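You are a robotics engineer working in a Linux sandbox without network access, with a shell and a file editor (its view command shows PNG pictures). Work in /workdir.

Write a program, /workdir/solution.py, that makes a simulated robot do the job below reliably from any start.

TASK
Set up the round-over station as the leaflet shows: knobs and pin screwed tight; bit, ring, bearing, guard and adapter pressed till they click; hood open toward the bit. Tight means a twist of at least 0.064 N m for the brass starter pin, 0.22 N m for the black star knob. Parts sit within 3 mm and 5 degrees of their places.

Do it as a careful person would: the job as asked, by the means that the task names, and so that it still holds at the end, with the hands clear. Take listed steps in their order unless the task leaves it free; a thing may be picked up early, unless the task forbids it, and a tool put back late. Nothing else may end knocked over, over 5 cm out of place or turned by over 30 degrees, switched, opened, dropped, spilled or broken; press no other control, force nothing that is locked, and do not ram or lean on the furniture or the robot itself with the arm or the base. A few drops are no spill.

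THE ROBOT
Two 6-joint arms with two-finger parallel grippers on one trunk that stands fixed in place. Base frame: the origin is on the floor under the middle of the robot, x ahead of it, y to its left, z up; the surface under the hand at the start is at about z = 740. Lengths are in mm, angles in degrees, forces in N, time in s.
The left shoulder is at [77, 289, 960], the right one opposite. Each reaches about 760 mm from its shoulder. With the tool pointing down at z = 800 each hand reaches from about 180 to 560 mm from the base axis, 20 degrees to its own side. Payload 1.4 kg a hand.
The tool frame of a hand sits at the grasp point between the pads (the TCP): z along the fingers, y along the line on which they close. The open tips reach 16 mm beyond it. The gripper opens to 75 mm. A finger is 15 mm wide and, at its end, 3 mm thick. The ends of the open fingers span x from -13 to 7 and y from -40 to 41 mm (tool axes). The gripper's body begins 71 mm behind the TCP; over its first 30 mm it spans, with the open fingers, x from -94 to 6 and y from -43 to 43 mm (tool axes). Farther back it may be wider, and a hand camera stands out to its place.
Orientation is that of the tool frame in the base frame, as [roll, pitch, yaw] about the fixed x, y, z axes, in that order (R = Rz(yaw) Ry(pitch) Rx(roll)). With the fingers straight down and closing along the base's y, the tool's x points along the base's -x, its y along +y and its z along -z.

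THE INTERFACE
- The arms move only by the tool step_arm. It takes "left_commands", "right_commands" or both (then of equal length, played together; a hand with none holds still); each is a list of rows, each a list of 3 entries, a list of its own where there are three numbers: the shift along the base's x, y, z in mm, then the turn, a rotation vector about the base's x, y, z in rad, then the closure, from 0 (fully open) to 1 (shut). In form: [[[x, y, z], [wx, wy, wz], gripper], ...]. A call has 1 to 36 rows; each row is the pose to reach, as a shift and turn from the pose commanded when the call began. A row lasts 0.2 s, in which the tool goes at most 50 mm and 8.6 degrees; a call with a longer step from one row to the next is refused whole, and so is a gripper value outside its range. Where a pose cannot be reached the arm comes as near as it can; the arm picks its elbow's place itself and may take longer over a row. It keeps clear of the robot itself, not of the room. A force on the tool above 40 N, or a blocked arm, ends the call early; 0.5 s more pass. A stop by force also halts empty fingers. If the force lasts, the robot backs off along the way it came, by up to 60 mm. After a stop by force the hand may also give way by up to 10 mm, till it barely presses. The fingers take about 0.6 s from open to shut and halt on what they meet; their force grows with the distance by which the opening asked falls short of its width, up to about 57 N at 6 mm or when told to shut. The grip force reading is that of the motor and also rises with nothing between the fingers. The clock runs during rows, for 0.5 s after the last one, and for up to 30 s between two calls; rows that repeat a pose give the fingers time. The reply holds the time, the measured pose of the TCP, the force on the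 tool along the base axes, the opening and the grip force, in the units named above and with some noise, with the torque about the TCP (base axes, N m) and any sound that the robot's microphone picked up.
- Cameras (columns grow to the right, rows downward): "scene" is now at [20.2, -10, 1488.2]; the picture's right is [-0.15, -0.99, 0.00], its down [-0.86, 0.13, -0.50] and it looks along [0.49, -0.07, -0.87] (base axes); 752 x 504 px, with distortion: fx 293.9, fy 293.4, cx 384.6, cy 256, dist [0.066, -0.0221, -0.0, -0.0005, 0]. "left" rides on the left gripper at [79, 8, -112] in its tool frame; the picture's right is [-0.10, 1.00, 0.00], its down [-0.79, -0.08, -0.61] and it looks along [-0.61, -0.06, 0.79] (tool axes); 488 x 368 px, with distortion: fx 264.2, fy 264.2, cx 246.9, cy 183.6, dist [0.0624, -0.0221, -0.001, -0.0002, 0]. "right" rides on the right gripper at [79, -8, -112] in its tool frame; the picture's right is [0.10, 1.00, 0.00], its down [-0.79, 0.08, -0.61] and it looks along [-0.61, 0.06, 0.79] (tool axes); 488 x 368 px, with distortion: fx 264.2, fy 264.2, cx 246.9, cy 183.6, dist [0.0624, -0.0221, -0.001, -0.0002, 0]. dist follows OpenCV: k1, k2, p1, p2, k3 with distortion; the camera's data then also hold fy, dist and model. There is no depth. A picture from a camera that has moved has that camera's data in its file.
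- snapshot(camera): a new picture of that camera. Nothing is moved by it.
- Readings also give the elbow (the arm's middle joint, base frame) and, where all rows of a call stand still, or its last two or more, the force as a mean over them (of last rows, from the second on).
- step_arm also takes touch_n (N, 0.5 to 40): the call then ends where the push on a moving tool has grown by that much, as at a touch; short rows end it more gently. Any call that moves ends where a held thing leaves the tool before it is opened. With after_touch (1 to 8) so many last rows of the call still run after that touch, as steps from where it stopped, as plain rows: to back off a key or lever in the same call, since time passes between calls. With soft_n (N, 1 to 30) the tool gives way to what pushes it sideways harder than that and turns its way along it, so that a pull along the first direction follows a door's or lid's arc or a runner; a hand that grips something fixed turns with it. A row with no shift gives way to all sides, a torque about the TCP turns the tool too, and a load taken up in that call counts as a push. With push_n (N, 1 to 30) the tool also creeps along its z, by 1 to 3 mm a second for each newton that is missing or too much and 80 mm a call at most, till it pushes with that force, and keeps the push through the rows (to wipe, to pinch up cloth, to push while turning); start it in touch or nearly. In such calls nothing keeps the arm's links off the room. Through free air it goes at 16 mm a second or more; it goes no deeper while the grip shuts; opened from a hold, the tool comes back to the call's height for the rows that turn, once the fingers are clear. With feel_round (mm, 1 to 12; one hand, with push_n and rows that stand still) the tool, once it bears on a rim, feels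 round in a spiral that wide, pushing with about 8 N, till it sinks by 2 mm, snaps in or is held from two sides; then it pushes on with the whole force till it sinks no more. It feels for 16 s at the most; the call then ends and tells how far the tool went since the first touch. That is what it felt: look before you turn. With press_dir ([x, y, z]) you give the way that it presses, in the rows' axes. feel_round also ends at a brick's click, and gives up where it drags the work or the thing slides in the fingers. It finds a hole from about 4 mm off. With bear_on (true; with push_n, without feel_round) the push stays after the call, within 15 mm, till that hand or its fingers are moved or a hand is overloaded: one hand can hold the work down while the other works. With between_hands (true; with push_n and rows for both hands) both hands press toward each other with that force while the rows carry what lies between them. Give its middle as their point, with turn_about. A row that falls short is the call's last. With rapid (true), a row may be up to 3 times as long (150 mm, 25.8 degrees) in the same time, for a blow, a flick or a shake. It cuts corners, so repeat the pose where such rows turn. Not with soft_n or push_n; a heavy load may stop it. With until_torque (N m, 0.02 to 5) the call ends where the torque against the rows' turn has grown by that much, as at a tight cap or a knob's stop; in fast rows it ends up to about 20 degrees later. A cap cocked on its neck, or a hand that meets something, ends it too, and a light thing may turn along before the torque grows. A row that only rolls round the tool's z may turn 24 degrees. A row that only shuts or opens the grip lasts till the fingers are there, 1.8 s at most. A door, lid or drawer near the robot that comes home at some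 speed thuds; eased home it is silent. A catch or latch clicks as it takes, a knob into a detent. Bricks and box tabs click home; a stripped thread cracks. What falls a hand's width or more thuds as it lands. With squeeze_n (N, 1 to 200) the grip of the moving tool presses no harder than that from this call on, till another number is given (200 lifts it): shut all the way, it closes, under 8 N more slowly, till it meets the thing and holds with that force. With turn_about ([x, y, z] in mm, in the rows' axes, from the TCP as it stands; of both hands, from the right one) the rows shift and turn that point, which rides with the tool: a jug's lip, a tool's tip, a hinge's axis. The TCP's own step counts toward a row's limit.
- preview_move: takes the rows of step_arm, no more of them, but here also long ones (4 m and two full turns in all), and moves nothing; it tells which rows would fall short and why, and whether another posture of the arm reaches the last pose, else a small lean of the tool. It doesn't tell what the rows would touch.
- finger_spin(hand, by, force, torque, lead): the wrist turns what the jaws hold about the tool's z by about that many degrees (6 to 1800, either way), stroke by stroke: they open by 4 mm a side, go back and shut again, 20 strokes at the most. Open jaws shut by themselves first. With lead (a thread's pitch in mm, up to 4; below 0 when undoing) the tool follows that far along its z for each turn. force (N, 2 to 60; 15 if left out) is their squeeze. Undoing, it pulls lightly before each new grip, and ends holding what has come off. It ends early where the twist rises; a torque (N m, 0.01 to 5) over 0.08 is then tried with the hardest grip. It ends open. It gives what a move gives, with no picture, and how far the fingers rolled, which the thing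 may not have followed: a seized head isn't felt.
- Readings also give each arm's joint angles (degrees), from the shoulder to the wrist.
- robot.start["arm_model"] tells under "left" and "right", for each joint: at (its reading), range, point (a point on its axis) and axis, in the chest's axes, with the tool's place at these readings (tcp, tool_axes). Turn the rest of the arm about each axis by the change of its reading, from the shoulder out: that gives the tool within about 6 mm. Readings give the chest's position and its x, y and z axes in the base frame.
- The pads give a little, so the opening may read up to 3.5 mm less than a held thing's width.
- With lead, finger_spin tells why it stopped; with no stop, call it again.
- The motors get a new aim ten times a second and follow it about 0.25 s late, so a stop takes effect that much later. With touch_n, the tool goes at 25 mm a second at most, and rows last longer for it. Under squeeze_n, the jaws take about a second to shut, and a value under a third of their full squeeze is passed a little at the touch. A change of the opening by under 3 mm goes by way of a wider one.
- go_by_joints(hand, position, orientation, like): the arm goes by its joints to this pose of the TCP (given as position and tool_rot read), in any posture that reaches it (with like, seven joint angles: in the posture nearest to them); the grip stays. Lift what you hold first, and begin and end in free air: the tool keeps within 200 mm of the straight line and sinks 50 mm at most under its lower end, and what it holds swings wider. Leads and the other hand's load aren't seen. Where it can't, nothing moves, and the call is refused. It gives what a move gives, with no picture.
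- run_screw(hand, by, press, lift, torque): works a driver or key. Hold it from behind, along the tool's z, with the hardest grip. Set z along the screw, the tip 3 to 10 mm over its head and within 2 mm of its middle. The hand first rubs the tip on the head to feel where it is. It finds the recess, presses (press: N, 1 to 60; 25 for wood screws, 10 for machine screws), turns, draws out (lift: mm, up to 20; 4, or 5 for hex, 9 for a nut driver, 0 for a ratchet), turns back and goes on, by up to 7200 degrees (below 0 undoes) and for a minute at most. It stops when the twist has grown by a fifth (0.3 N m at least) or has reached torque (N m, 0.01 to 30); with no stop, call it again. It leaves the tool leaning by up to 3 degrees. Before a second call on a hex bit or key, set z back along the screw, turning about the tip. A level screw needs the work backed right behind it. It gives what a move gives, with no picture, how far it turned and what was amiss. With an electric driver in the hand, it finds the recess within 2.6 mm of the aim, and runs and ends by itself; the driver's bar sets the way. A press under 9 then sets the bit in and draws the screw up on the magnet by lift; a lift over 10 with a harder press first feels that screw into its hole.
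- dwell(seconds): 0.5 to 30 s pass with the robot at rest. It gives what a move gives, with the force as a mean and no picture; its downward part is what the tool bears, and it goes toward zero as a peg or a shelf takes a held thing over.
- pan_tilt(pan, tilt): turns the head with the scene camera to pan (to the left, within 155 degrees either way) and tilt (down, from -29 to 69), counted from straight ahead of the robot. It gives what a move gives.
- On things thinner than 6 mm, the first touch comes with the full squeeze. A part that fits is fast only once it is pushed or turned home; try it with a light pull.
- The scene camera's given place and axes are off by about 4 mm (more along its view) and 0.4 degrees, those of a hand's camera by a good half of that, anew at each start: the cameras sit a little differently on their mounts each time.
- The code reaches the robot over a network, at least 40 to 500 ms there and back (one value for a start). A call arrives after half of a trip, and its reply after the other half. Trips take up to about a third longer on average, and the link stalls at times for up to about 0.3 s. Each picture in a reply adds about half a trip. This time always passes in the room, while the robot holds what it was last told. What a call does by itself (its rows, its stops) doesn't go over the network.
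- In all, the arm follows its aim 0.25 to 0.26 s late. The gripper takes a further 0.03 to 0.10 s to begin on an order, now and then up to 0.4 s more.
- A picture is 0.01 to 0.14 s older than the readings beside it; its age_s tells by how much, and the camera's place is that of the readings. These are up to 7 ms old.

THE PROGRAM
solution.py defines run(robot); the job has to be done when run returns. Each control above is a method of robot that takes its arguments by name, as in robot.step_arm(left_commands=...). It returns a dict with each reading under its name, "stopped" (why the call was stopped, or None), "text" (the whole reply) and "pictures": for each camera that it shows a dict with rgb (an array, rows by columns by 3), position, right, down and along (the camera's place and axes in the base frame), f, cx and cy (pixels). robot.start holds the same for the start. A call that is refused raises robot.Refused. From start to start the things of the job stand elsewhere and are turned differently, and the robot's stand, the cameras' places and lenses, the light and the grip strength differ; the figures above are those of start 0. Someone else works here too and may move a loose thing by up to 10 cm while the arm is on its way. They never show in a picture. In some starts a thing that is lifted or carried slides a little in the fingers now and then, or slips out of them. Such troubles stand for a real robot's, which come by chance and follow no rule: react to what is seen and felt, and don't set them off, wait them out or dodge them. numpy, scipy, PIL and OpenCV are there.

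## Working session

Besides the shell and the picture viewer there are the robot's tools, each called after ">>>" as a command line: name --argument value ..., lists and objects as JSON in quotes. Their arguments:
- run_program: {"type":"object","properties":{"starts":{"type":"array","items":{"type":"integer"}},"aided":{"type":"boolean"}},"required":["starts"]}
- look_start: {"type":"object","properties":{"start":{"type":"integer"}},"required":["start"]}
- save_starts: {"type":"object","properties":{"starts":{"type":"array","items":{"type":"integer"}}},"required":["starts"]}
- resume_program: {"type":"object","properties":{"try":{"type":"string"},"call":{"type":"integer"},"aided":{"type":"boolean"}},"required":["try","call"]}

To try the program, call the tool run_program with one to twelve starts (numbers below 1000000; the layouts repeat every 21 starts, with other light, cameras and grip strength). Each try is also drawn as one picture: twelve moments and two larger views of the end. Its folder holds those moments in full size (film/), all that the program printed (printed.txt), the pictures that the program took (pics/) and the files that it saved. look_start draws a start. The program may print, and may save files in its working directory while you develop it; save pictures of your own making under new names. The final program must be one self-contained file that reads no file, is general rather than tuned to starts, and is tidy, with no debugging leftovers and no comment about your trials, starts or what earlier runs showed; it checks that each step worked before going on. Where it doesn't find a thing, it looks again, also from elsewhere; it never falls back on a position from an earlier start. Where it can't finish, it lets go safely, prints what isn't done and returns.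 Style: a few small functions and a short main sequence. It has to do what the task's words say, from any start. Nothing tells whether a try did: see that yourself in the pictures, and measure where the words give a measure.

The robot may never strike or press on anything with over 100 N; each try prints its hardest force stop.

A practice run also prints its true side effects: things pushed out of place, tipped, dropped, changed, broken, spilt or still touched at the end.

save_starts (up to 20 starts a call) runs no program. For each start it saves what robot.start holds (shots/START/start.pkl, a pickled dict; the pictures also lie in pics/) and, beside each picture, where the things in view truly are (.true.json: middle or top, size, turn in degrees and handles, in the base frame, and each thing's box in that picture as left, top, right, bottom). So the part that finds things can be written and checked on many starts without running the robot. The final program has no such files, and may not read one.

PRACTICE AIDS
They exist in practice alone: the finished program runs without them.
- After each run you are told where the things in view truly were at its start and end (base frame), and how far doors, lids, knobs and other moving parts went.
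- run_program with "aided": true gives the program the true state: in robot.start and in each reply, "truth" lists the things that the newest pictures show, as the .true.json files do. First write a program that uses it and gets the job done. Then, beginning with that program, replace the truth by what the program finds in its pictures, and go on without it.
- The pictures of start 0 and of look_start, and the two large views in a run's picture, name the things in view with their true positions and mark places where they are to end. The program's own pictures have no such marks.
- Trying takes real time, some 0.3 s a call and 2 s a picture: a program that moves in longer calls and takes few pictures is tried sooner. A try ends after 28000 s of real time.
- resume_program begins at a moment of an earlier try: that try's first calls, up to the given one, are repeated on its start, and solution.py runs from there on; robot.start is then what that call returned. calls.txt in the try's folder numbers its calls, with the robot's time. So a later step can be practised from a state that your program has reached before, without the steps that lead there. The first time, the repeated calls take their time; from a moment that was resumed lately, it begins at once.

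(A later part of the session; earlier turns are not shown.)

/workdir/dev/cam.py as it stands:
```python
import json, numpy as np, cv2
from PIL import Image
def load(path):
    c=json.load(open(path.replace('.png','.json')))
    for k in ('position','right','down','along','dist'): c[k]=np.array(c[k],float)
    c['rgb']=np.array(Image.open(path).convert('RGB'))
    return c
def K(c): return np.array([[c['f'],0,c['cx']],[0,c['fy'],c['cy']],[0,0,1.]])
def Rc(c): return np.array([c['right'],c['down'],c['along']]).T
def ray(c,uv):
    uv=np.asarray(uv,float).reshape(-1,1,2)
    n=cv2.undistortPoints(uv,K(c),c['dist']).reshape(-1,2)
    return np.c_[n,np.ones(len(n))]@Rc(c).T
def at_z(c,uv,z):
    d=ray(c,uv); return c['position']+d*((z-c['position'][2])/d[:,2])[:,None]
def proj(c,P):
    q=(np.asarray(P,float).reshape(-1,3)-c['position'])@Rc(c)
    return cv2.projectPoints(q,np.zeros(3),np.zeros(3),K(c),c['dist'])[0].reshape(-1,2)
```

>>> run_program --starts '[2]' --aided true

```text
start 2: the program ran to its end; ended at 27 s after 32 calls; force stops 0; side effects: none; picture: runs/003_start2/film.png
truly, at the start (base frame, mm): aluminium fence middle [508.0, -427.0, 769.0], turned -2.0 degrees; grey dust hood middle [359.0, -217.0, 767.0], turned -70.0 degrees; yellow featherboard middle [598.0, 214.0, 786.0], turned -108.0 degrees; yellow featherboard middle [572.0, 136.0, 786.0], turned -108.0 degrees; yellow round-over bit middle [421.0, 280.0, 769.0], turned -108.0 degrees; red insert ring middle [530.0, 236.0, 769.0], turned -108.0 degrees; guide bearing middle [390.0, 189.0, 767.0], turned -108.0 degrees; brass starter pin middle [405.0, 235.0, 769.0], turned -108.0 degrees; orange bit guard middle [506.0, 159.0, 777.0], turned -108.0 degrees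; blue hose adapter middle [546.0, -312.0, 762.0], turned -77.0 degrees; black star knob middle [469.0, 256.0, 786.0], turned -108.0 degrees; black star knob middle [444.0, 180.0, 786.0], turned -108.0 degrees; cream slat middle [563.0, 423.0, 760.0], turned 0.0 degrees; red slat middle [563.0, 390.0, 760.0], turned 0.0 degrees; brown slat middle [563.0, 456.0, 760.0], turned 0.0 degrees; brown slat middle [563.0, 357.0, 760.0], turned 0.0 degrees
truly, at the end (base frame, mm): aluminium fence middle [508.0, -427.0, 769.0], turned -2.0 degrees; grey dust hood middle [359.0, -217.0, 767.0], turned -70.0 degrees; yellow featherboard middle [598.0, 214.0, 786.0], turned -108.0 degrees; yellow featherboard middle [572.0, 136.0, 786.0], turned -108.0 degrees; yellow round-over bit middle [421.0, 280.0, 769.0], turned -108.0 degrees; red insert ring middle [530.0, 236.0, 769.0], turned -108.0 degrees; guide bearing middle [390.0, 189.0, 767.0], turned -108.0 degrees; brass starter pin middle [405.0, 235.0, 769.0], turned -108.0 degrees; orange bit guard middle [506.0, 159.0, 777.0], turned -108.0 degrees; blue hose adapter middle [546.0, -312.0, 762.0], turned -77.0 degrees; black star knob middle [469.0, 256.0, 786.0], turned -108.0 degrees; black star knob middle [444.0, 180.0, 786.0], turned -108.0 degrees; brown slat middle [563.0, 357.0, 760.0], turned 0.0 degrees; red slat middle [563.0, 390.0, 760.0], turned 0.0 degrees; drilled bit holder middle [497.0, 205.0, 763.0], turned -108.0 degrees; cream slat middle [563.0, 423.0, 760.0], turned 0.0 degrees
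t_wrist_torque: [0.06, 0.04, 0.0]
left_opening: 75.2
left_finger_force: 0.1
left_joint angles: [17.0, 71.2, 0.0, 19.0, 44.3, 102.2, 11.6]
left_elbow: [318.2, 220.7, 1045.9]
left hand out of reach, approached as far as the arm can: row 6 (row 6: the arm is stretched; short by 20.0 mm and 1.0 degrees)
right_position: [497.1, -305.0, 991.7]
right_tool_rot: [-179.0, 18.4, 179.5]
right_wrist_force: [0.5, 0.3, -0.7]
right_wrist_torque: [-0.03, -0.04, -0.01]
right_opening: 74.7
right_finger_force: 0.1
right_joint angles: [-0.3, 30.9, 0.0, 62.2, 68.6, 91.1, 0.2]
right_elbow: [216.1, -304.5, 1187.0]
left joints allow a turn about the tool's z of: [0.0, -100.0]
chest position: [-0.0, -0.1, 960.0]
chest axes: [[1.0, 0.0, 0.0], [0.0, 1.0, 0.0], [0.0, 0.0, 1.0]]
head pan, tilt: [-15.8, 63.7] []
time: 23.9
left_position: [694.1, 131.6, 906.6]
left_tool_rot: [180.0, 46.9, 179.7]
left_wrist_force: [-0.5, -0.3, 1.9]
left_wrist_torque: [0.01, 0.03, -0.02]
left_opening: 75.2
left_finger_force: 0.1
left_joint angles: [17.2, 71.1, 0.0, 19.2, 44.0, 102.3, 11.7]
left_elbow: [318.9, 217.0, 1046.5]
left hand out of reach, approached as far as the arm can: row 1 (row 1: the arm is stretched; short by 14.0 mm and 0.0 degrees)
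right_position: [497.1, -305.0, 991.8]
right_tool_rot: [-179.0, 18.4, 179.5]
right_wrist_force: [-0.1, -0.1, -0.3]
right_wrist_torque: [0.01, 0.01, -0.03]
right_opening: 74.7
right_finger_force: 0.1
right_joint angles: [-0.3, 30.9, 0.0, 62.2, 68.6, 91.1, 0.2]
right_elbow: [216.1, -304.5, 1187.0]
left joints allow a turn about the tool's z of: [0.0, -100.0]
chest position: [-0.0, -0.1, 960.0]
chest axes: [[1.0, 0.0, 0.0], [0.0, 1.0, 0.0], [0.0, 0.0, 1.0]]
head pan, tilt: [-15.8, 63.7] []
time: 26.1
left_position: [509.0, 297.8, 998.0]
left_tool_rot: [179.7, 21.8, -178.0]
left_wrist_force: [1.7, -0.3, 0.5]
left_wrist_torque: [0.0, -0.07, 0.01]
left_opening: 75.2
left_finger_force: 0.0
left_joint angles: [0.5, 30.3, 0.0, 62.2, 65.7, 91.2, 2.3]
left_elbow: [209.7, 296.9, 1186.4]
right_position: [497.1, -304.9, 991.9]
right_tool_rot: [-179.0, 18.4, 179.5]
right_wrist_force: [-0.1, 0.2, -0.4]
right_wrist_torque: [-0.02, -0.03, -0.01]
right_opening: 74.7
right_finger_force: 0.0
right_joint angles: [-0.3, 30.8, 0.0, 62.1, 68.6, 91.0, 0.2]
right_elbow: [216.1, -304.5, 1187.0]
left joints allow a turn about the tool's z of: [120.0, -120.0]
chest position: [-0.0, -0.1, 960.0]
chest axes: [[1.0, 0.0, 0.0], [0.0, 1.0, 0.0], [0.0, 0.0, 1.0]]
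head pan, tilt: [-15.8, 63.7] []
```

```bash
cd /workdir; ls runs/003_start2 runs/003_start2/*/; head -c 5000 runs/003_start2/printed.txt; cat runs/003_start2/calls.txt | head; python3 - <<'E'
from PIL import Image
import glob
fs=sorted(glob.glob('/workdir/runs/003_start2/pics/*.png'))
fs=[f for f in fs if not f.split('/')[-1].startswith('000')]
W=Image.new('RGB',(488*4,368*4))
for i,f in enumerate(fs[:16]): W.paste(Image.open(f).rotate(180),((i%4)*488,(i//4)*368))
W.save('/tmp/m.png')
E
```

```text
runs/003_start2:
calls.txt
film
film.png
pics
printed.txt
solution.py

runs/003_start2/film/:
00_0s.png
01_0s.png
02_5s.png
03_5s.png
04_11s.png
05_11s.png
06_16s.png
07_16s.png
08_23s.png
09_23s.png
10_27s.png
11_27s.png

runs/003_start2/pics/:
000_left.json
000_left.png
000_right.json
000_right.png
000_scene.json
000_scene.png
002_right.json
002_right.png
004_right.json
004_right.png
007_right.json
007_right.png
009_right.json
009_right.png
011_right.json
011_right.png
013_right.json
013_right.png
016_right.json
016_right.png
018_right.json
018_right.png
021_left.json
021_left.png
023_left.json
023_left.png
025_left.json
025_left.png
027_left.json
027_left.png
029_left.json
029_left.png
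032_left.json
032_left.png
034_left.json
034_left.png
036_left.json
036_left.png
['stopped', 'text', 'time', 'left_position', 'left_tool_rot', 'left_wrist_force', 'left_wrist_torque', 'left_opening', 'left_finger_force', 'left_joint angles', 'left_elbow', 'right_position', 'right_tool_rot', 'right_wrist_force', 'right_wrist_torque', 'right_opening', 'right_finger_force', 'right_joint angles', 'right_elbow', 'chest position', 'chest axes', 'head pan, tilt', 'truth', 'pictures', 'arm_model'] ['Refused', 'start']
[{'name': 'aluminium fence', 'centre': [508.0, -427.0, 769.0], 'size': [280.0, 85.0, 59.0], 'yaw': -2.0, 'tilt': 0, 'foot_top_z': [740.0, 799.0]}, {'name': 'grey dust hood', 'centre': [359.0, -217.0, 767.0], 'size': [59.0, 56.0, 54.0], 'yaw': -70.0, 'tilt': 0, 'foot_top_z': [740.0, 794.0]}, {'name': 'yellow featherboard', 'centre': [598.0, 214.0, 786.0], 'size': [68.0, 27.0, 56.0], 'yaw': -108.0, 'tilt': 0, 'foot_top_z': [758.0, 814.0]}, {'name': 'yellow featherboard', 'centre': [572.0, 136.0, 786.0], 'size': [68.0, 27.0, 56.0], 'yaw': -108.0, 'tilt': 0, 'foot_top_z': [758.0, 814.0]}, {'name': 'yellow round-over bit', 'centre': [421.0, 280.0, 769.0], 'size': [32.0, 32.0, 50.0], 'yaw': -108.0, 'tilt': 0, 'foot_top_z': [744.0, 794.0]}, {'name': 'red insert ring', 'centre': [530.0, 236.0, 769.0], 'size': [56.0, 56.0, 7.0], 'yaw': -108.0, 'tilt': 0, 'foot_top_z': [766.0, 773.0]}, {'name': 'guide bearing', 'centre': [390.0, 189.0, 767.0], 'size': [19.0, 19.0, 8.0], 'yaw': -108.0, 'tilt': 0, 'foot_top_z': [763.0, 771.0]}, {'name': 'brass starter pin', 'centre': [405.0, 235.0, 769.0], 'size': [14.0, 14.0, 38.0], 'yaw': -108.0, 'tilt': 0, 'foot_top_z': [750.0, 788.0]}, {'name': 'orange bit guard', 'centre': [506.0, 159.0, 777.0], 'size': [52.0, 63.0, 38.0], 'yaw': -108.0,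 'tilt': 0, 'foot_top_z': [758.0, 796.0]}, {'name': 'blue hose adapter', 'centre': [546.0, -312.0, 762.0], 'size': [40.0, 40.0, 45.0], 'yaw': -77.0, 'tilt': 0, 'foot_top_z': [740.0, 785.0]}, {'name': 'black star knob', 'centre': [469.0, 256.0, 786.0], 'size': [34.0, 34.0, 56.0], 'yaw': -108.0, 'tilt': 0, 'foot_top_z': [758.0, 814.0]}, {'name': 'black star knob', 'centre': [444.0, 180.0, 786.0], 'size': [34.0, 34.0, 56.0], 'yaw': -108.0, 'tilt': 0, 'foot_top_z': [758.0, 814.0]}, {'name': 'cream slat', 'centre': [563.0, 423.0, 760.0], 'size': [217.0, 8.0, 28.0], 'yaw': 0.0, 'tilt': 0, 'foot_top_z': [746.0, 774.0]}, {'name': 'red slat', 'centre': [563.0, 390.0, 760.0], 'size': [217.0, 8.0, 28.0], 'yaw': 0.0, 'tilt': 0, 'foot_top_z': [746.0, 774.0]}, {'name': 'brown slat', 'centre': [563.0, 456.0, 760.0], 'size': [217.0, 8.0, 28.0], 'yaw': 0.0, 'tilt': 0, 'foot_top_z': [746.0, 774.0]}, {'name': 'brown slat', 'centre': [563.0, 357.0, 760.0], 'size': [217.0, 8.0, 28.0], 'yaw': 0.0, 'tilt': 0, 'foot_top_z': [746.0, 774.0]}]
time: 2.6
left_position: [288.3, 418.8, 1008.8]
left_tool_rot: [179.7, -0.3, -179.5]
left_wrist_force: [-0.8, 0.1, -1.1]
left_wrist_torque: [0.02, 0.01, -0.01]
left_opening: 75.2
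left_finger_force: 0.0
left_joint angles: [-23.4, 5.9, 0.0, 91.9, 82.4, 90.4, -22.8]
left_elbow: [100.8, 321.7, 1224.2]
right_position: [636.0, -100.2, 956.2]
right_tool_rot: [179.2, 48.4, 179.5]
right_wrist_force: [-2.6, -0.4, -0.1]
right_wrist_torque: [-0.01, 0.05, 0.0]
right_opening: 74.7
right_finger_force: 0.1
right_joint angles: [22.4, 47.5, 0.0, 53.5, 32.8, 106.1, 15.6]
right_elbow: [256.8, -220.5, 1139.1]
right joints allow a turn about the tool's z of: [100.0, -130.0]
chest position: [-0.0, -0.1, 960.0]
chest axes: [[1.0, 0.0, 0.0], [0.0, 1.0, 0.0], [0.0, 0.0, 1.0]]
head pan, tilt: [-15.8, 63.7] []
time: 4.3
left_position: [288.3, 418.8, 1008.8]
left_tool_rot: [179.7, -0.3, -179.5]
left_wrist_force: [-0.3, 0.6, 0.6]
left_wrist_torque: [0.01, -0.03, 0.01]
left_opening: 75.2
left_finger_force: 0.0
left_joint angles: [-23.4, 5.9, 0.0, 91.9, 82.4, 90.4, -22.8]
left_elbow: [100.8, 321.7, 1224.2]
right_position: [681.8, -125.3, 990.5]
right_tool_rot: [179.1, 52.0, 178.9]
right_wrist_force: [0.6, 0.1, 0.4]
right_wrist_torque: [0.01, -0.03, -0.02]
right_opening: 74.7
right_finger_force: 0.0
right_joint angles: [18.6, 64.1, 0.0, 16.5, 48.9, 104.5, 12.4]
right_elbow: [304.2, -217.0, 1074.7]
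right hand out of reach, approached as far as the arm can: row 3 (row 3: the arm is stretched; short by 19.0 mm and 0.0 degrees)
right joints allow a turn about the tool's z of: [100.0, 0.0]
chest position: [-0.0, -0.1, 960.0]
chest axes: [[1.0, 0.0, 0.0], [0.0, 1.0, 0.0], [0.0, 0.0, 1.0]]
head pan, tilt: [-15.8, 63.7] []
time: 5.3
left_position: [288.3, 418.8, 1008.8]
left_tool_rot: [179.7, -0.3, -179.5]
left_wrist_force: [-0.1, -0.1, 0.0]
left_wrist_torque: [-0.01, 0.02, -0.02]
left_opening: 75.2
left_finger_force: 0.1
left_joint angles: [-23.4, 5.9, 0.0, 91.9, 82.4, 90.4, -22.8]
left_elbow: [100.8, 321.7, 1224.2]
right_position: [680.8, -125.3, 988.4]
right_tool_rot: [179.4, 51.6, 179.1]
right_wrist_force: [-2.2, -0.3, 0.0]
right_wrist_torque: [0.03, -0.01, -0.01]
right_opening: 74.7
right_finger_force: 0.0
right_joint angles: [18.6, 64.5, 0.0, 1 2.6 s step_arm
2 2.8 s snapshot
3 4.3 s step_arm
4 4.4 s snapshot
5 5.3 s step_arm
6 5.4 s snapshot
7 6.3 s step_arm
8 6.5 s snapshot
9 7.6 s step_arm
10 7.7 s snapshot
```

View /tmp/m.png

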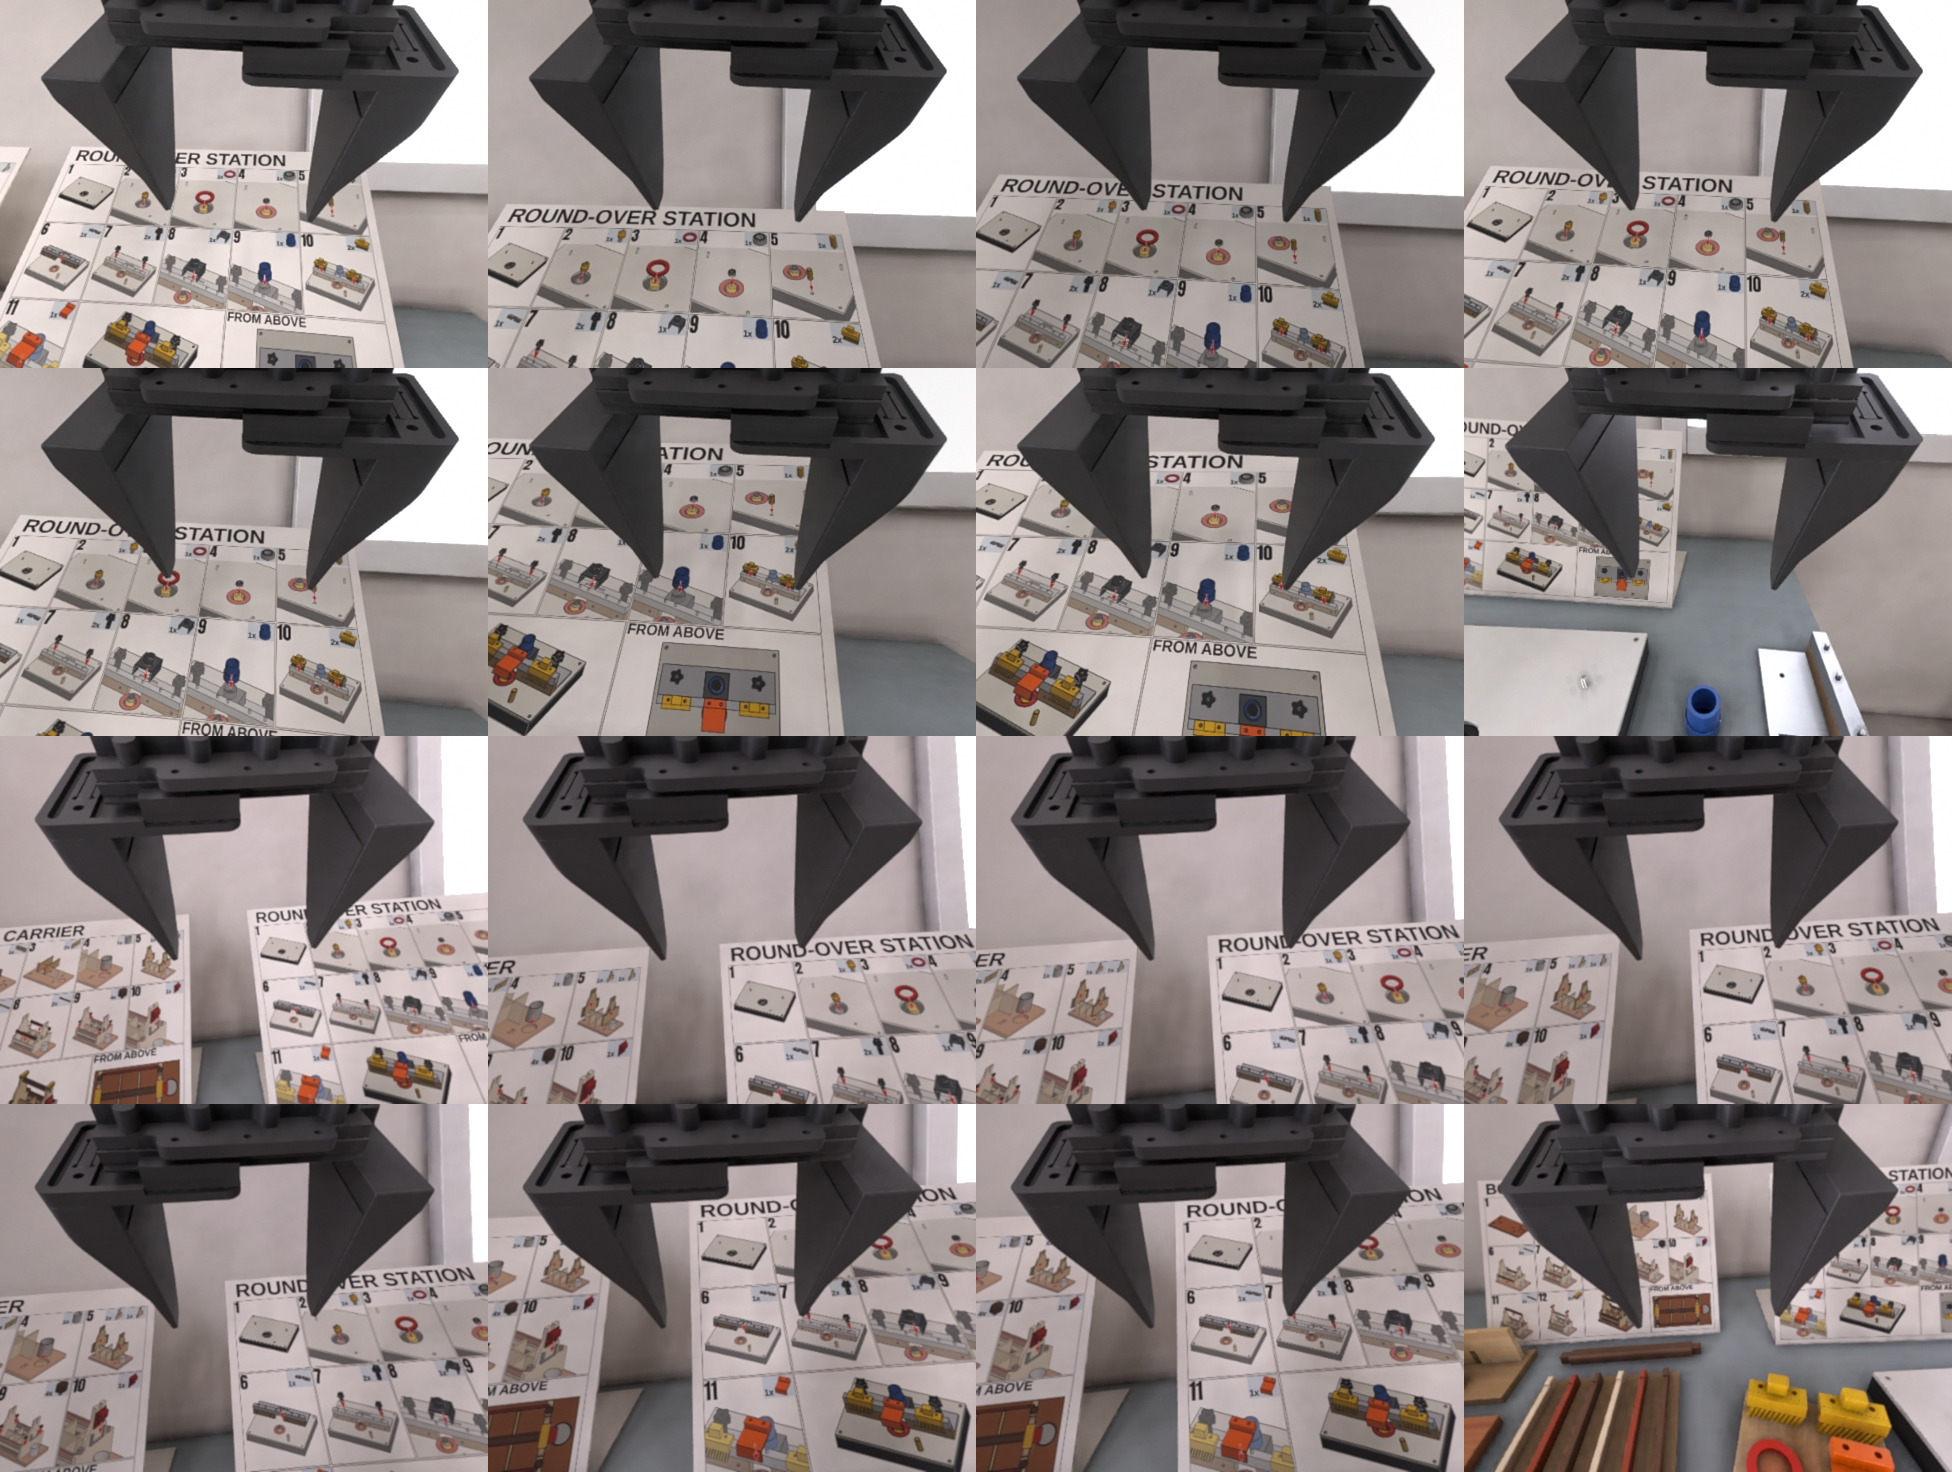

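```bash
cd /workdir; python3 - <<'E'
from PIL import Image
p='/workdir/runs/003_start2/pics/'
def cr(n,b,s): 
    m=Image.open(p+n+'.png').rotate(180).crop(b); return m.resize((m.width*s,m.height*s),Image.LANCZOS)
W=Image.new('RGB',(1600,1500))
W.paste(cr('013_right',(0,90,400,368),4),(0,0))
W.save('/tmp/m.png')
W=Image.new('RGB',(1600,1400))
W.paste(cr('007_right',(0,190,400,368),4),(0,0))
W.paste(cr('034_left',(190,190,488,368),4),(0,700))
W.save('/tmp/m2.png')
E
```

```text
(no output)
```

View /tmp/m.png

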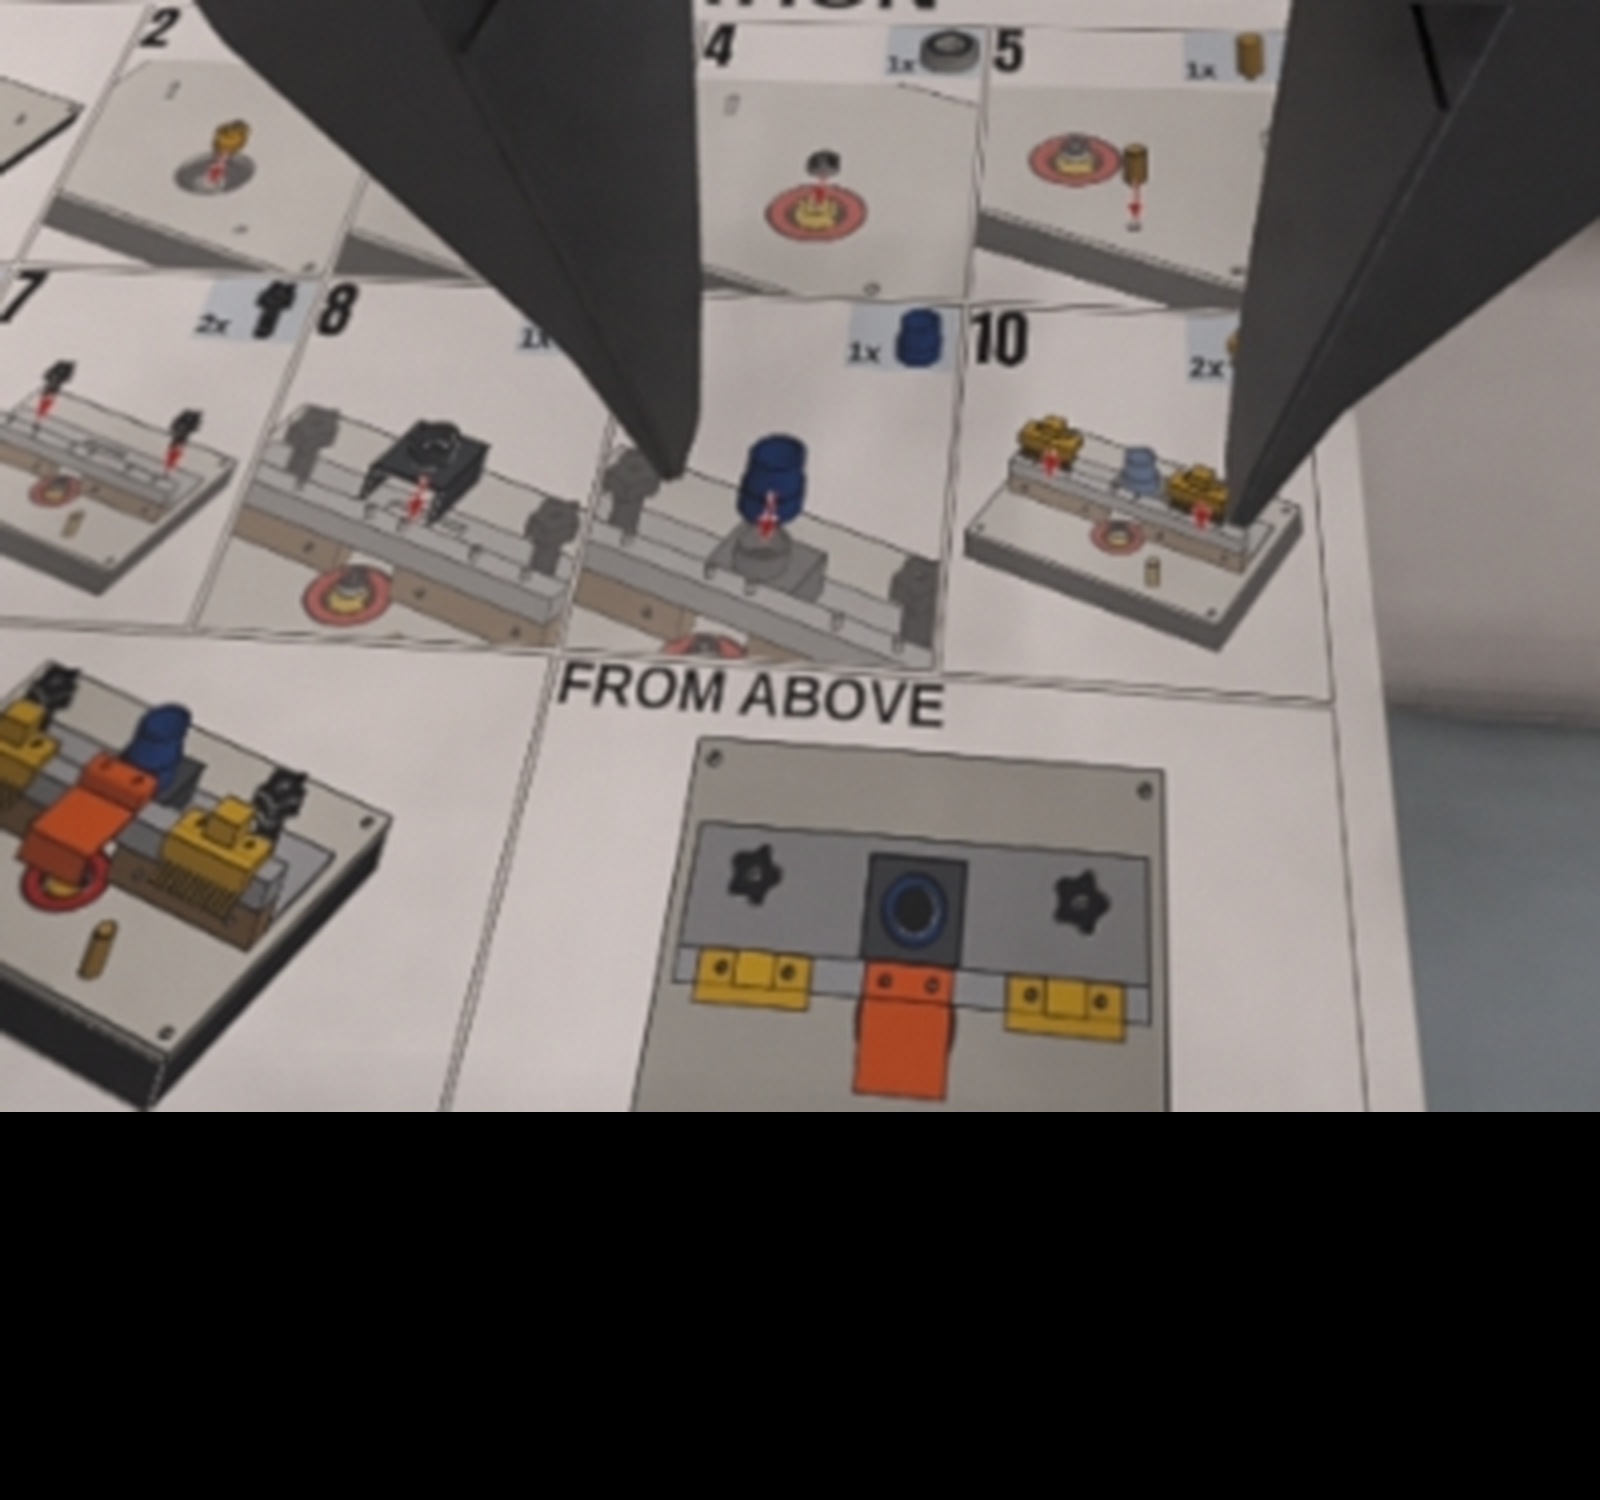

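View /tmp/m2.png

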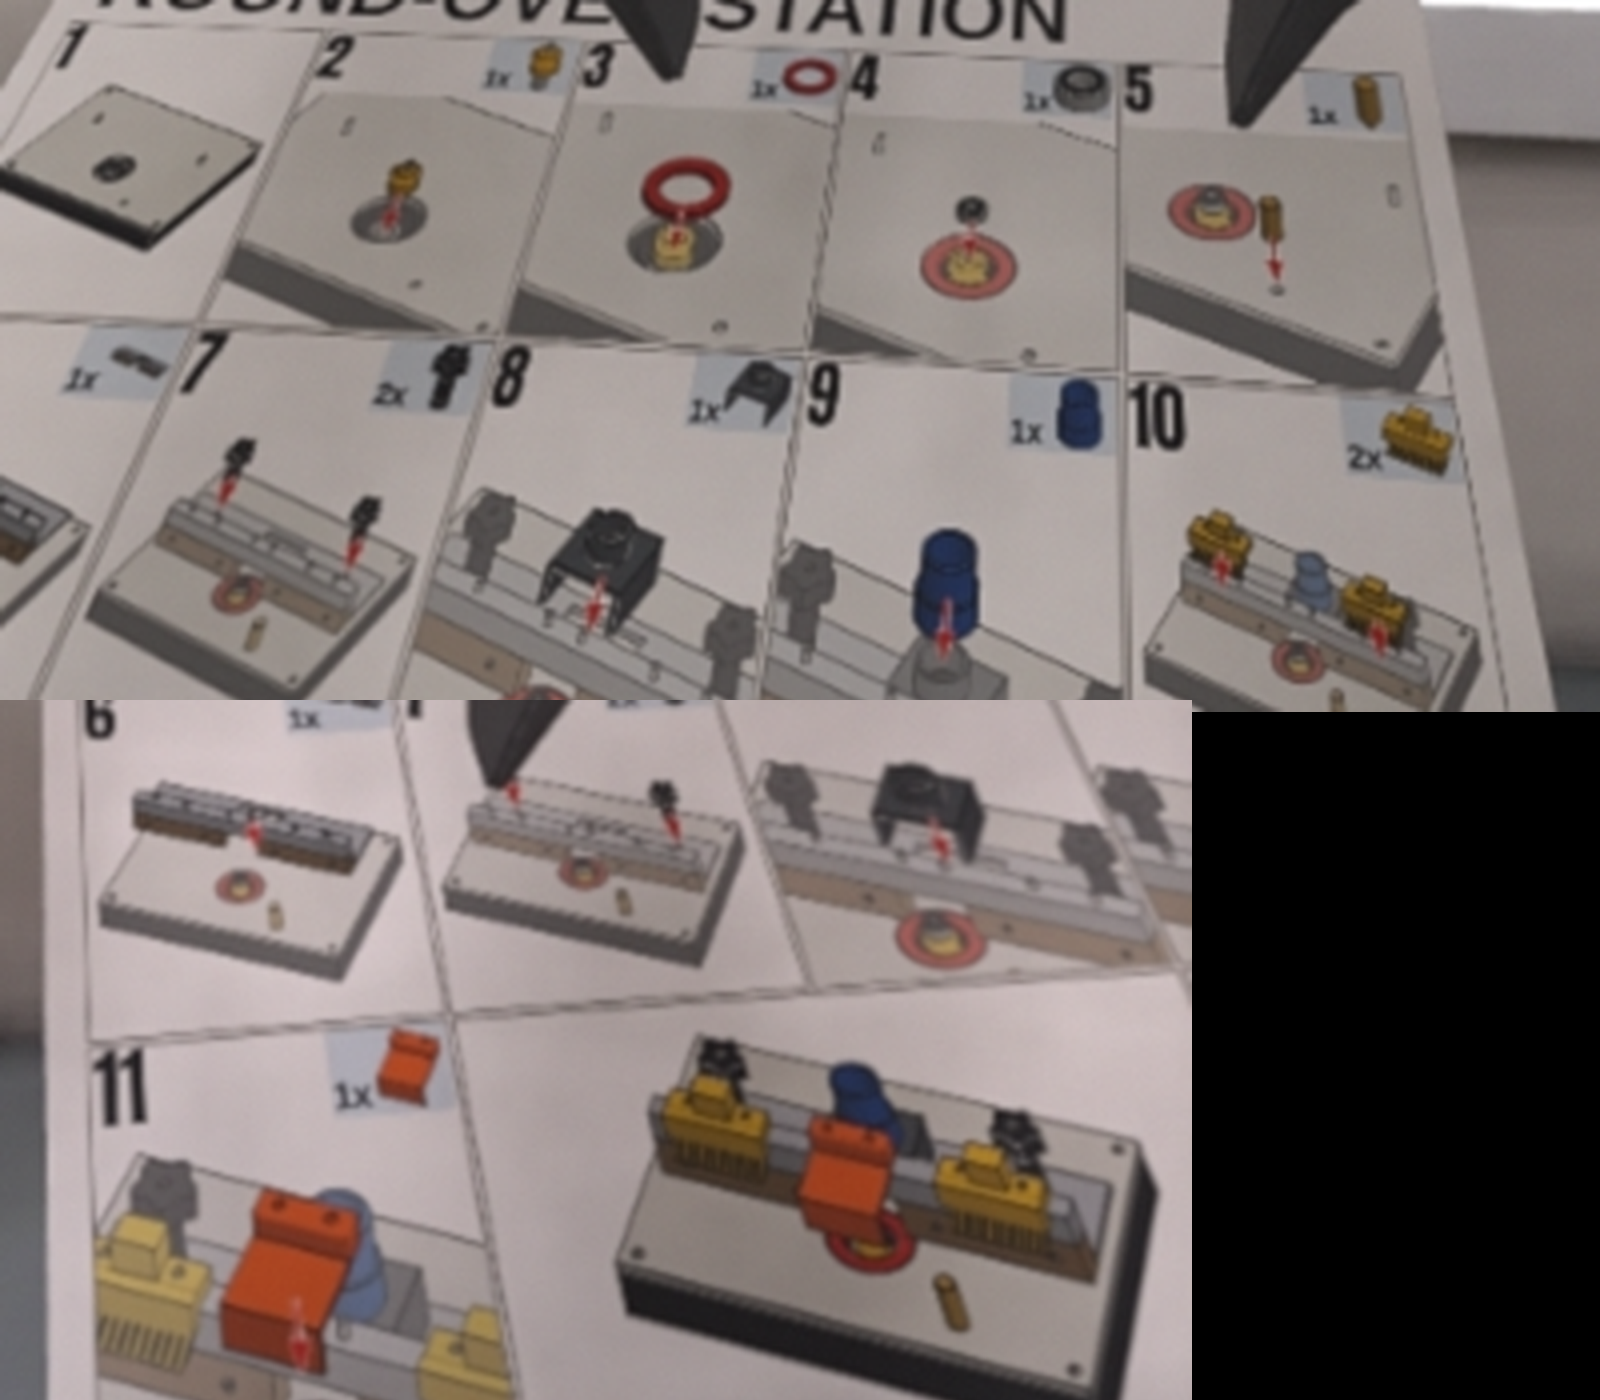

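View /workdir/runs/003_start2/film.png

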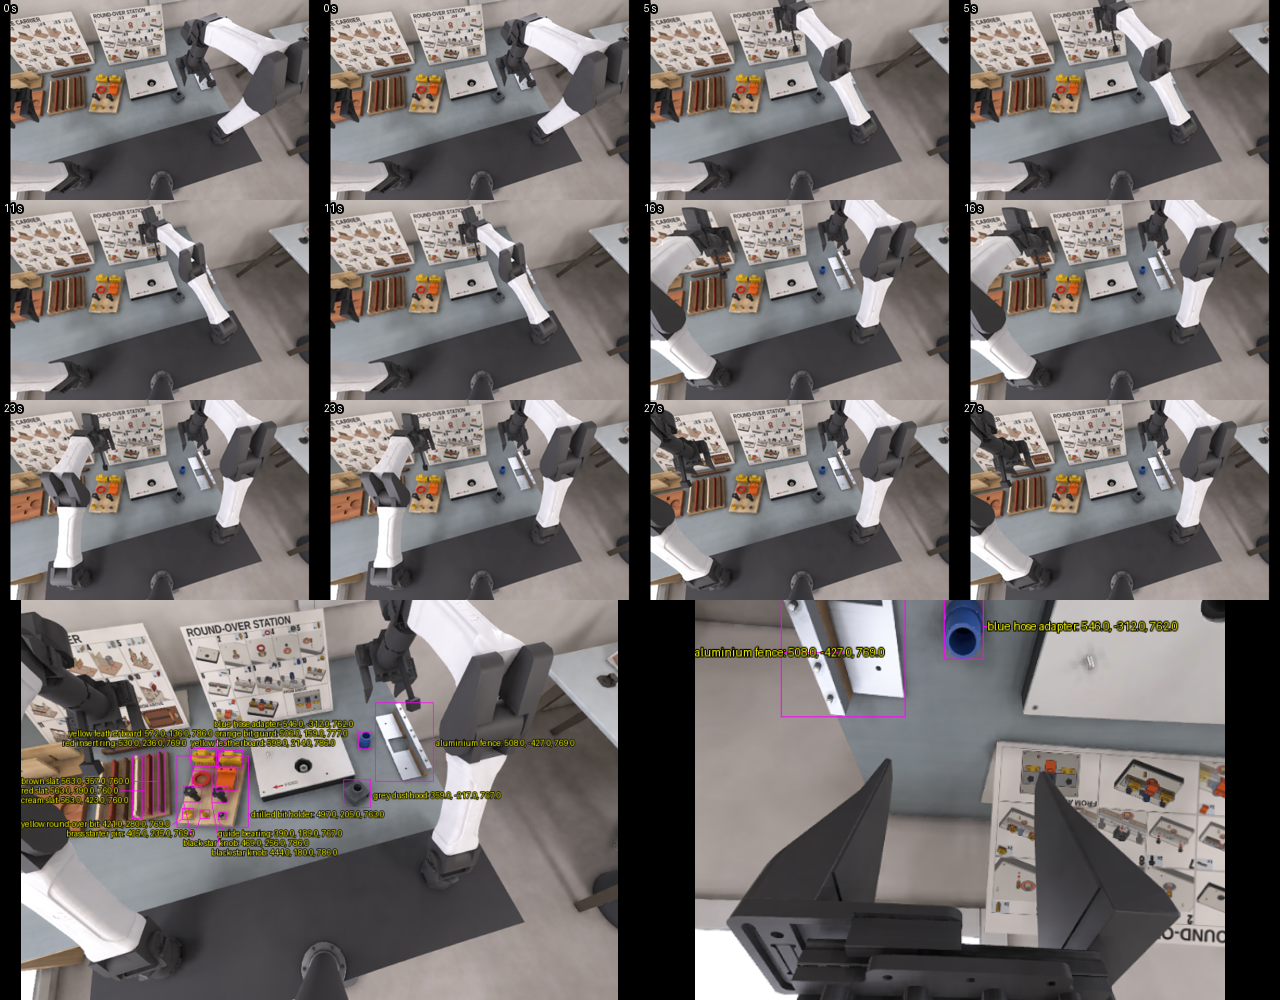

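```bash
cd /workdir; python3 -c "
from PIL import Image
import glob
for f in sorted(glob.glob('runs/003_start2/film/*'))[:4]: print(f, Image.open(f).size)"; cat runs/003_start2/pics/013_right.json; which gcc g++ cc; pip list 2>/dev/null
```

```text
runs/003_start2/film/00_0s.png (640, 400)
runs/003_start2/film/01_0s.png (640, 400)
runs/003_start2/film/02_5s.png (640, 400)
runs/003_start2/film/03_5s.png (640, 400)
{"position": [562.9, -178.0, 908.3], "right": [-0.0671, 0.9956, -0.0658], "down": [0.1136, 0.0732, 0.9909], "along": [0.9912, 0.059, -0.1179], "f": 264.2, "cx": 246.9, "cy": 183.6, "fy": 264.2, "dist": [0.0624, -0.0221, -0.001, -0.0002, 0], "model": "radial", "age_s": 0.069}which: no gcc in (/usr/local/sbin:/usr/local/bin:/usr/sbin:/usr/bin:/sbin:/bin)
which: no g++ in (/usr/local/sbin:/usr/local/bin:/usr/sbin:/usr/bin:/sbin:/bin)
which: no cc in (/usr/local/sbin:/usr/local/bin:/usr/sbin:/usr/bin:/sbin:/bin)
```

```bash
cd /workdir; cat > dev/kin.py <<'E'
import numpy as np, pickle
from scipy.spatial.transform import Rotation as Rot
class Arm:
    def __init__(s, model, chest=(0,0,960)):
        keep=[0,1,3,4,5,6]
        s.keep=keep
        s.at=np.radians(np.array(model['at'])[keep]); s.range=np.radians(np.array(model['range'])[keep])
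        s.pt=np.array(model['point'])[keep]+chest; s.ax=np.array(model['axis'])[keep]
        s.ax/=np.linalg.norm(s.ax,axis=1)[:,None]
        s.tcp=np.array(model['tcp'])+chest; s.R=Rot.from_matrix(np.array(model['tool_axes']).T).as_matrix()
    def fk(s,q,full=False):
        R=np.eye(3); t=np.zeros(3); P=[];A=[]
        for i in range(6):
            P.append(R@s.pt[i]+t); A.append(R@s.ax[i])
            Ri=Rot.from_rotvec(s.ax[i]*(q[i]-s.at[i])).as_matrix()
            t=R@(s.pt[i]-Ri@s.pt[i])+t; R=R@Ri
        p=R@s.tcp+t; Rt=R@s.R
        if not full: return p,Rt
        P=np.array(P);A=np.array(A)
        return p,Rt,np.vstack([np.cross(A,p-P).T,A.T]),P,A
    def ik(s,p,R,q=None):
        q=s.at.copy() if q is None else q.copy()
        for it in range(60):
            p0,R0,J,_,_=s.fk(q,True)
            e=np.r_[p-p0,200*Rot.from_matrix(R@R0.T).as_rotvec()]
            if np.linalg.norm(e)<0.05: break
            J=J.copy(); J[3:]*=200
            dq=np.linalg.solve(J.T@J+25*np.eye(6),J.T@e)
            dq*=min(1,0.4/np.abs(dq).max())
            q=np.clip(q+dq,s.range[:,0],s.range[:,1])
        return q,np.linalg.norm(e)
E
cat > /tmp/a.py <<'E'
import sys; sys.path.insert(0,'dev')
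from cam import *; from kin import *
np.set_printoptions(precision=1,suppress=True,linewidth=160)
d=pickle.load(open('shots/0/start.pkl','rb'))
A={h:Arm(d['arm_model'][h]) for h in ('left','right')}
for s in range(1,6):
    e=pickle.load(open(f'shots/{s}/start.pkl','rb'))
    for h in A:
        p,R=A[h].fk(np.radians(np.array(e[h+'_joint angles'])[A[h].keep])); print(p-e[h+'_position'],end=' ')
    print()
for h in A:
    p,R,J,P,Ax=A[h].fk(np.radians([0,0,90,90,90,0]),True); print(h,p,R,P,Ax,sep='\n')
for s in range(20):
    c=load(f'shots/{s}/pics/000_scene.png')
    # top view
    xs=np.arange(250,800,1.0); ys=np.arange(400,-560,-1.0)
    X,Y=np.meshgrid(xs[::-1],ys,indexing='ij')
    uv=proj(c,np.c_[X.ravel(),Y.ravel(),np.full(X.size,775)]).reshape(*X.shape,2).astype(np.float32)
    im=cv2.remap(c['rgb'],uv[...,0],uv[...,1],cv2.INTER_CUBIC)
    for x in range(300,800,100): cv2.line(im,(0,799-x),(960,799-x),(255,0,255),1)
    for y in range(-500,400,100): cv2.line(im,(400-y,0),(400-y,550),(255,0,255) if y else (0,255,0),1)
    cv2.putText(im,str(s),(10,40),0,1.5,(255,255,0),3)
    if s==0: W=np.zeros((5*330,4*576,3),np.uint8)
    W[(s//4)*330:(s//4+1)*330,(s%4)*576:(s%4+1)*576]=cv2.resize(im,(576,330),interpolation=cv2.INTER_AREA)
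Image.fromarray(W).save('/tmp/m.png')
E
python3 /tmp/a.py
```

```text
[-0.3 -0.2 -0.1] [-0.   0.5  0.2] 
[-0.2 -0.1 -0.1] [0.5 0.1 0.1] 
[-0.4  0.1 -0. ] [ 0.1 -0.  -0.2] 
[-0.1 -0.4 -0.1] [0.3 0.5 0.4] 
[-0.3 -0.5 -0.2] [0.2 0.4 0.5] 
left
[ 280.9  299.9 1043.7]
[[-1.  0. -0.]
 [ 0.  1.  0.]
 [ 0.  0. -1.]]
[[  60.   300.   919.1]
 [  80.   299.9  960. ]
 [  80.   300.  1224. ]
 [ 325.   299.9 1284. ]
 [ 364.5  300.  1210. ]
 [ 325.   300.  1174.7]]
[[ 0.  0. -1.]
 [ 0.  1.  0.]
 [ 0.  1.  0.]
 [ 0.  1.  0.]
 [ 1. -0.  0.]
 [ 0. -0.  1.]]
right
[ 281.  -300.  1043.7]
[[-1. -0.  0.]
 [-0.  1.  0.]
 [-0.  0. -1.]]
[[  60.  -300.   919.1]
 [  80.  -300.   960. ]
 [  80.  -300.  1224. ]
 [ 325.  -300.  1284.1]
 [ 364.5 -300.  1210. ]
 [ 325.  -300.  1174.8]]
[[ 0.  0.  1.]
 [-0.  1.  0.]
 [-0.  1.  0.]
 [-0.  1. -0.]
 [-1. -0. -0.]
 [ 0.  0. -1.]]
```

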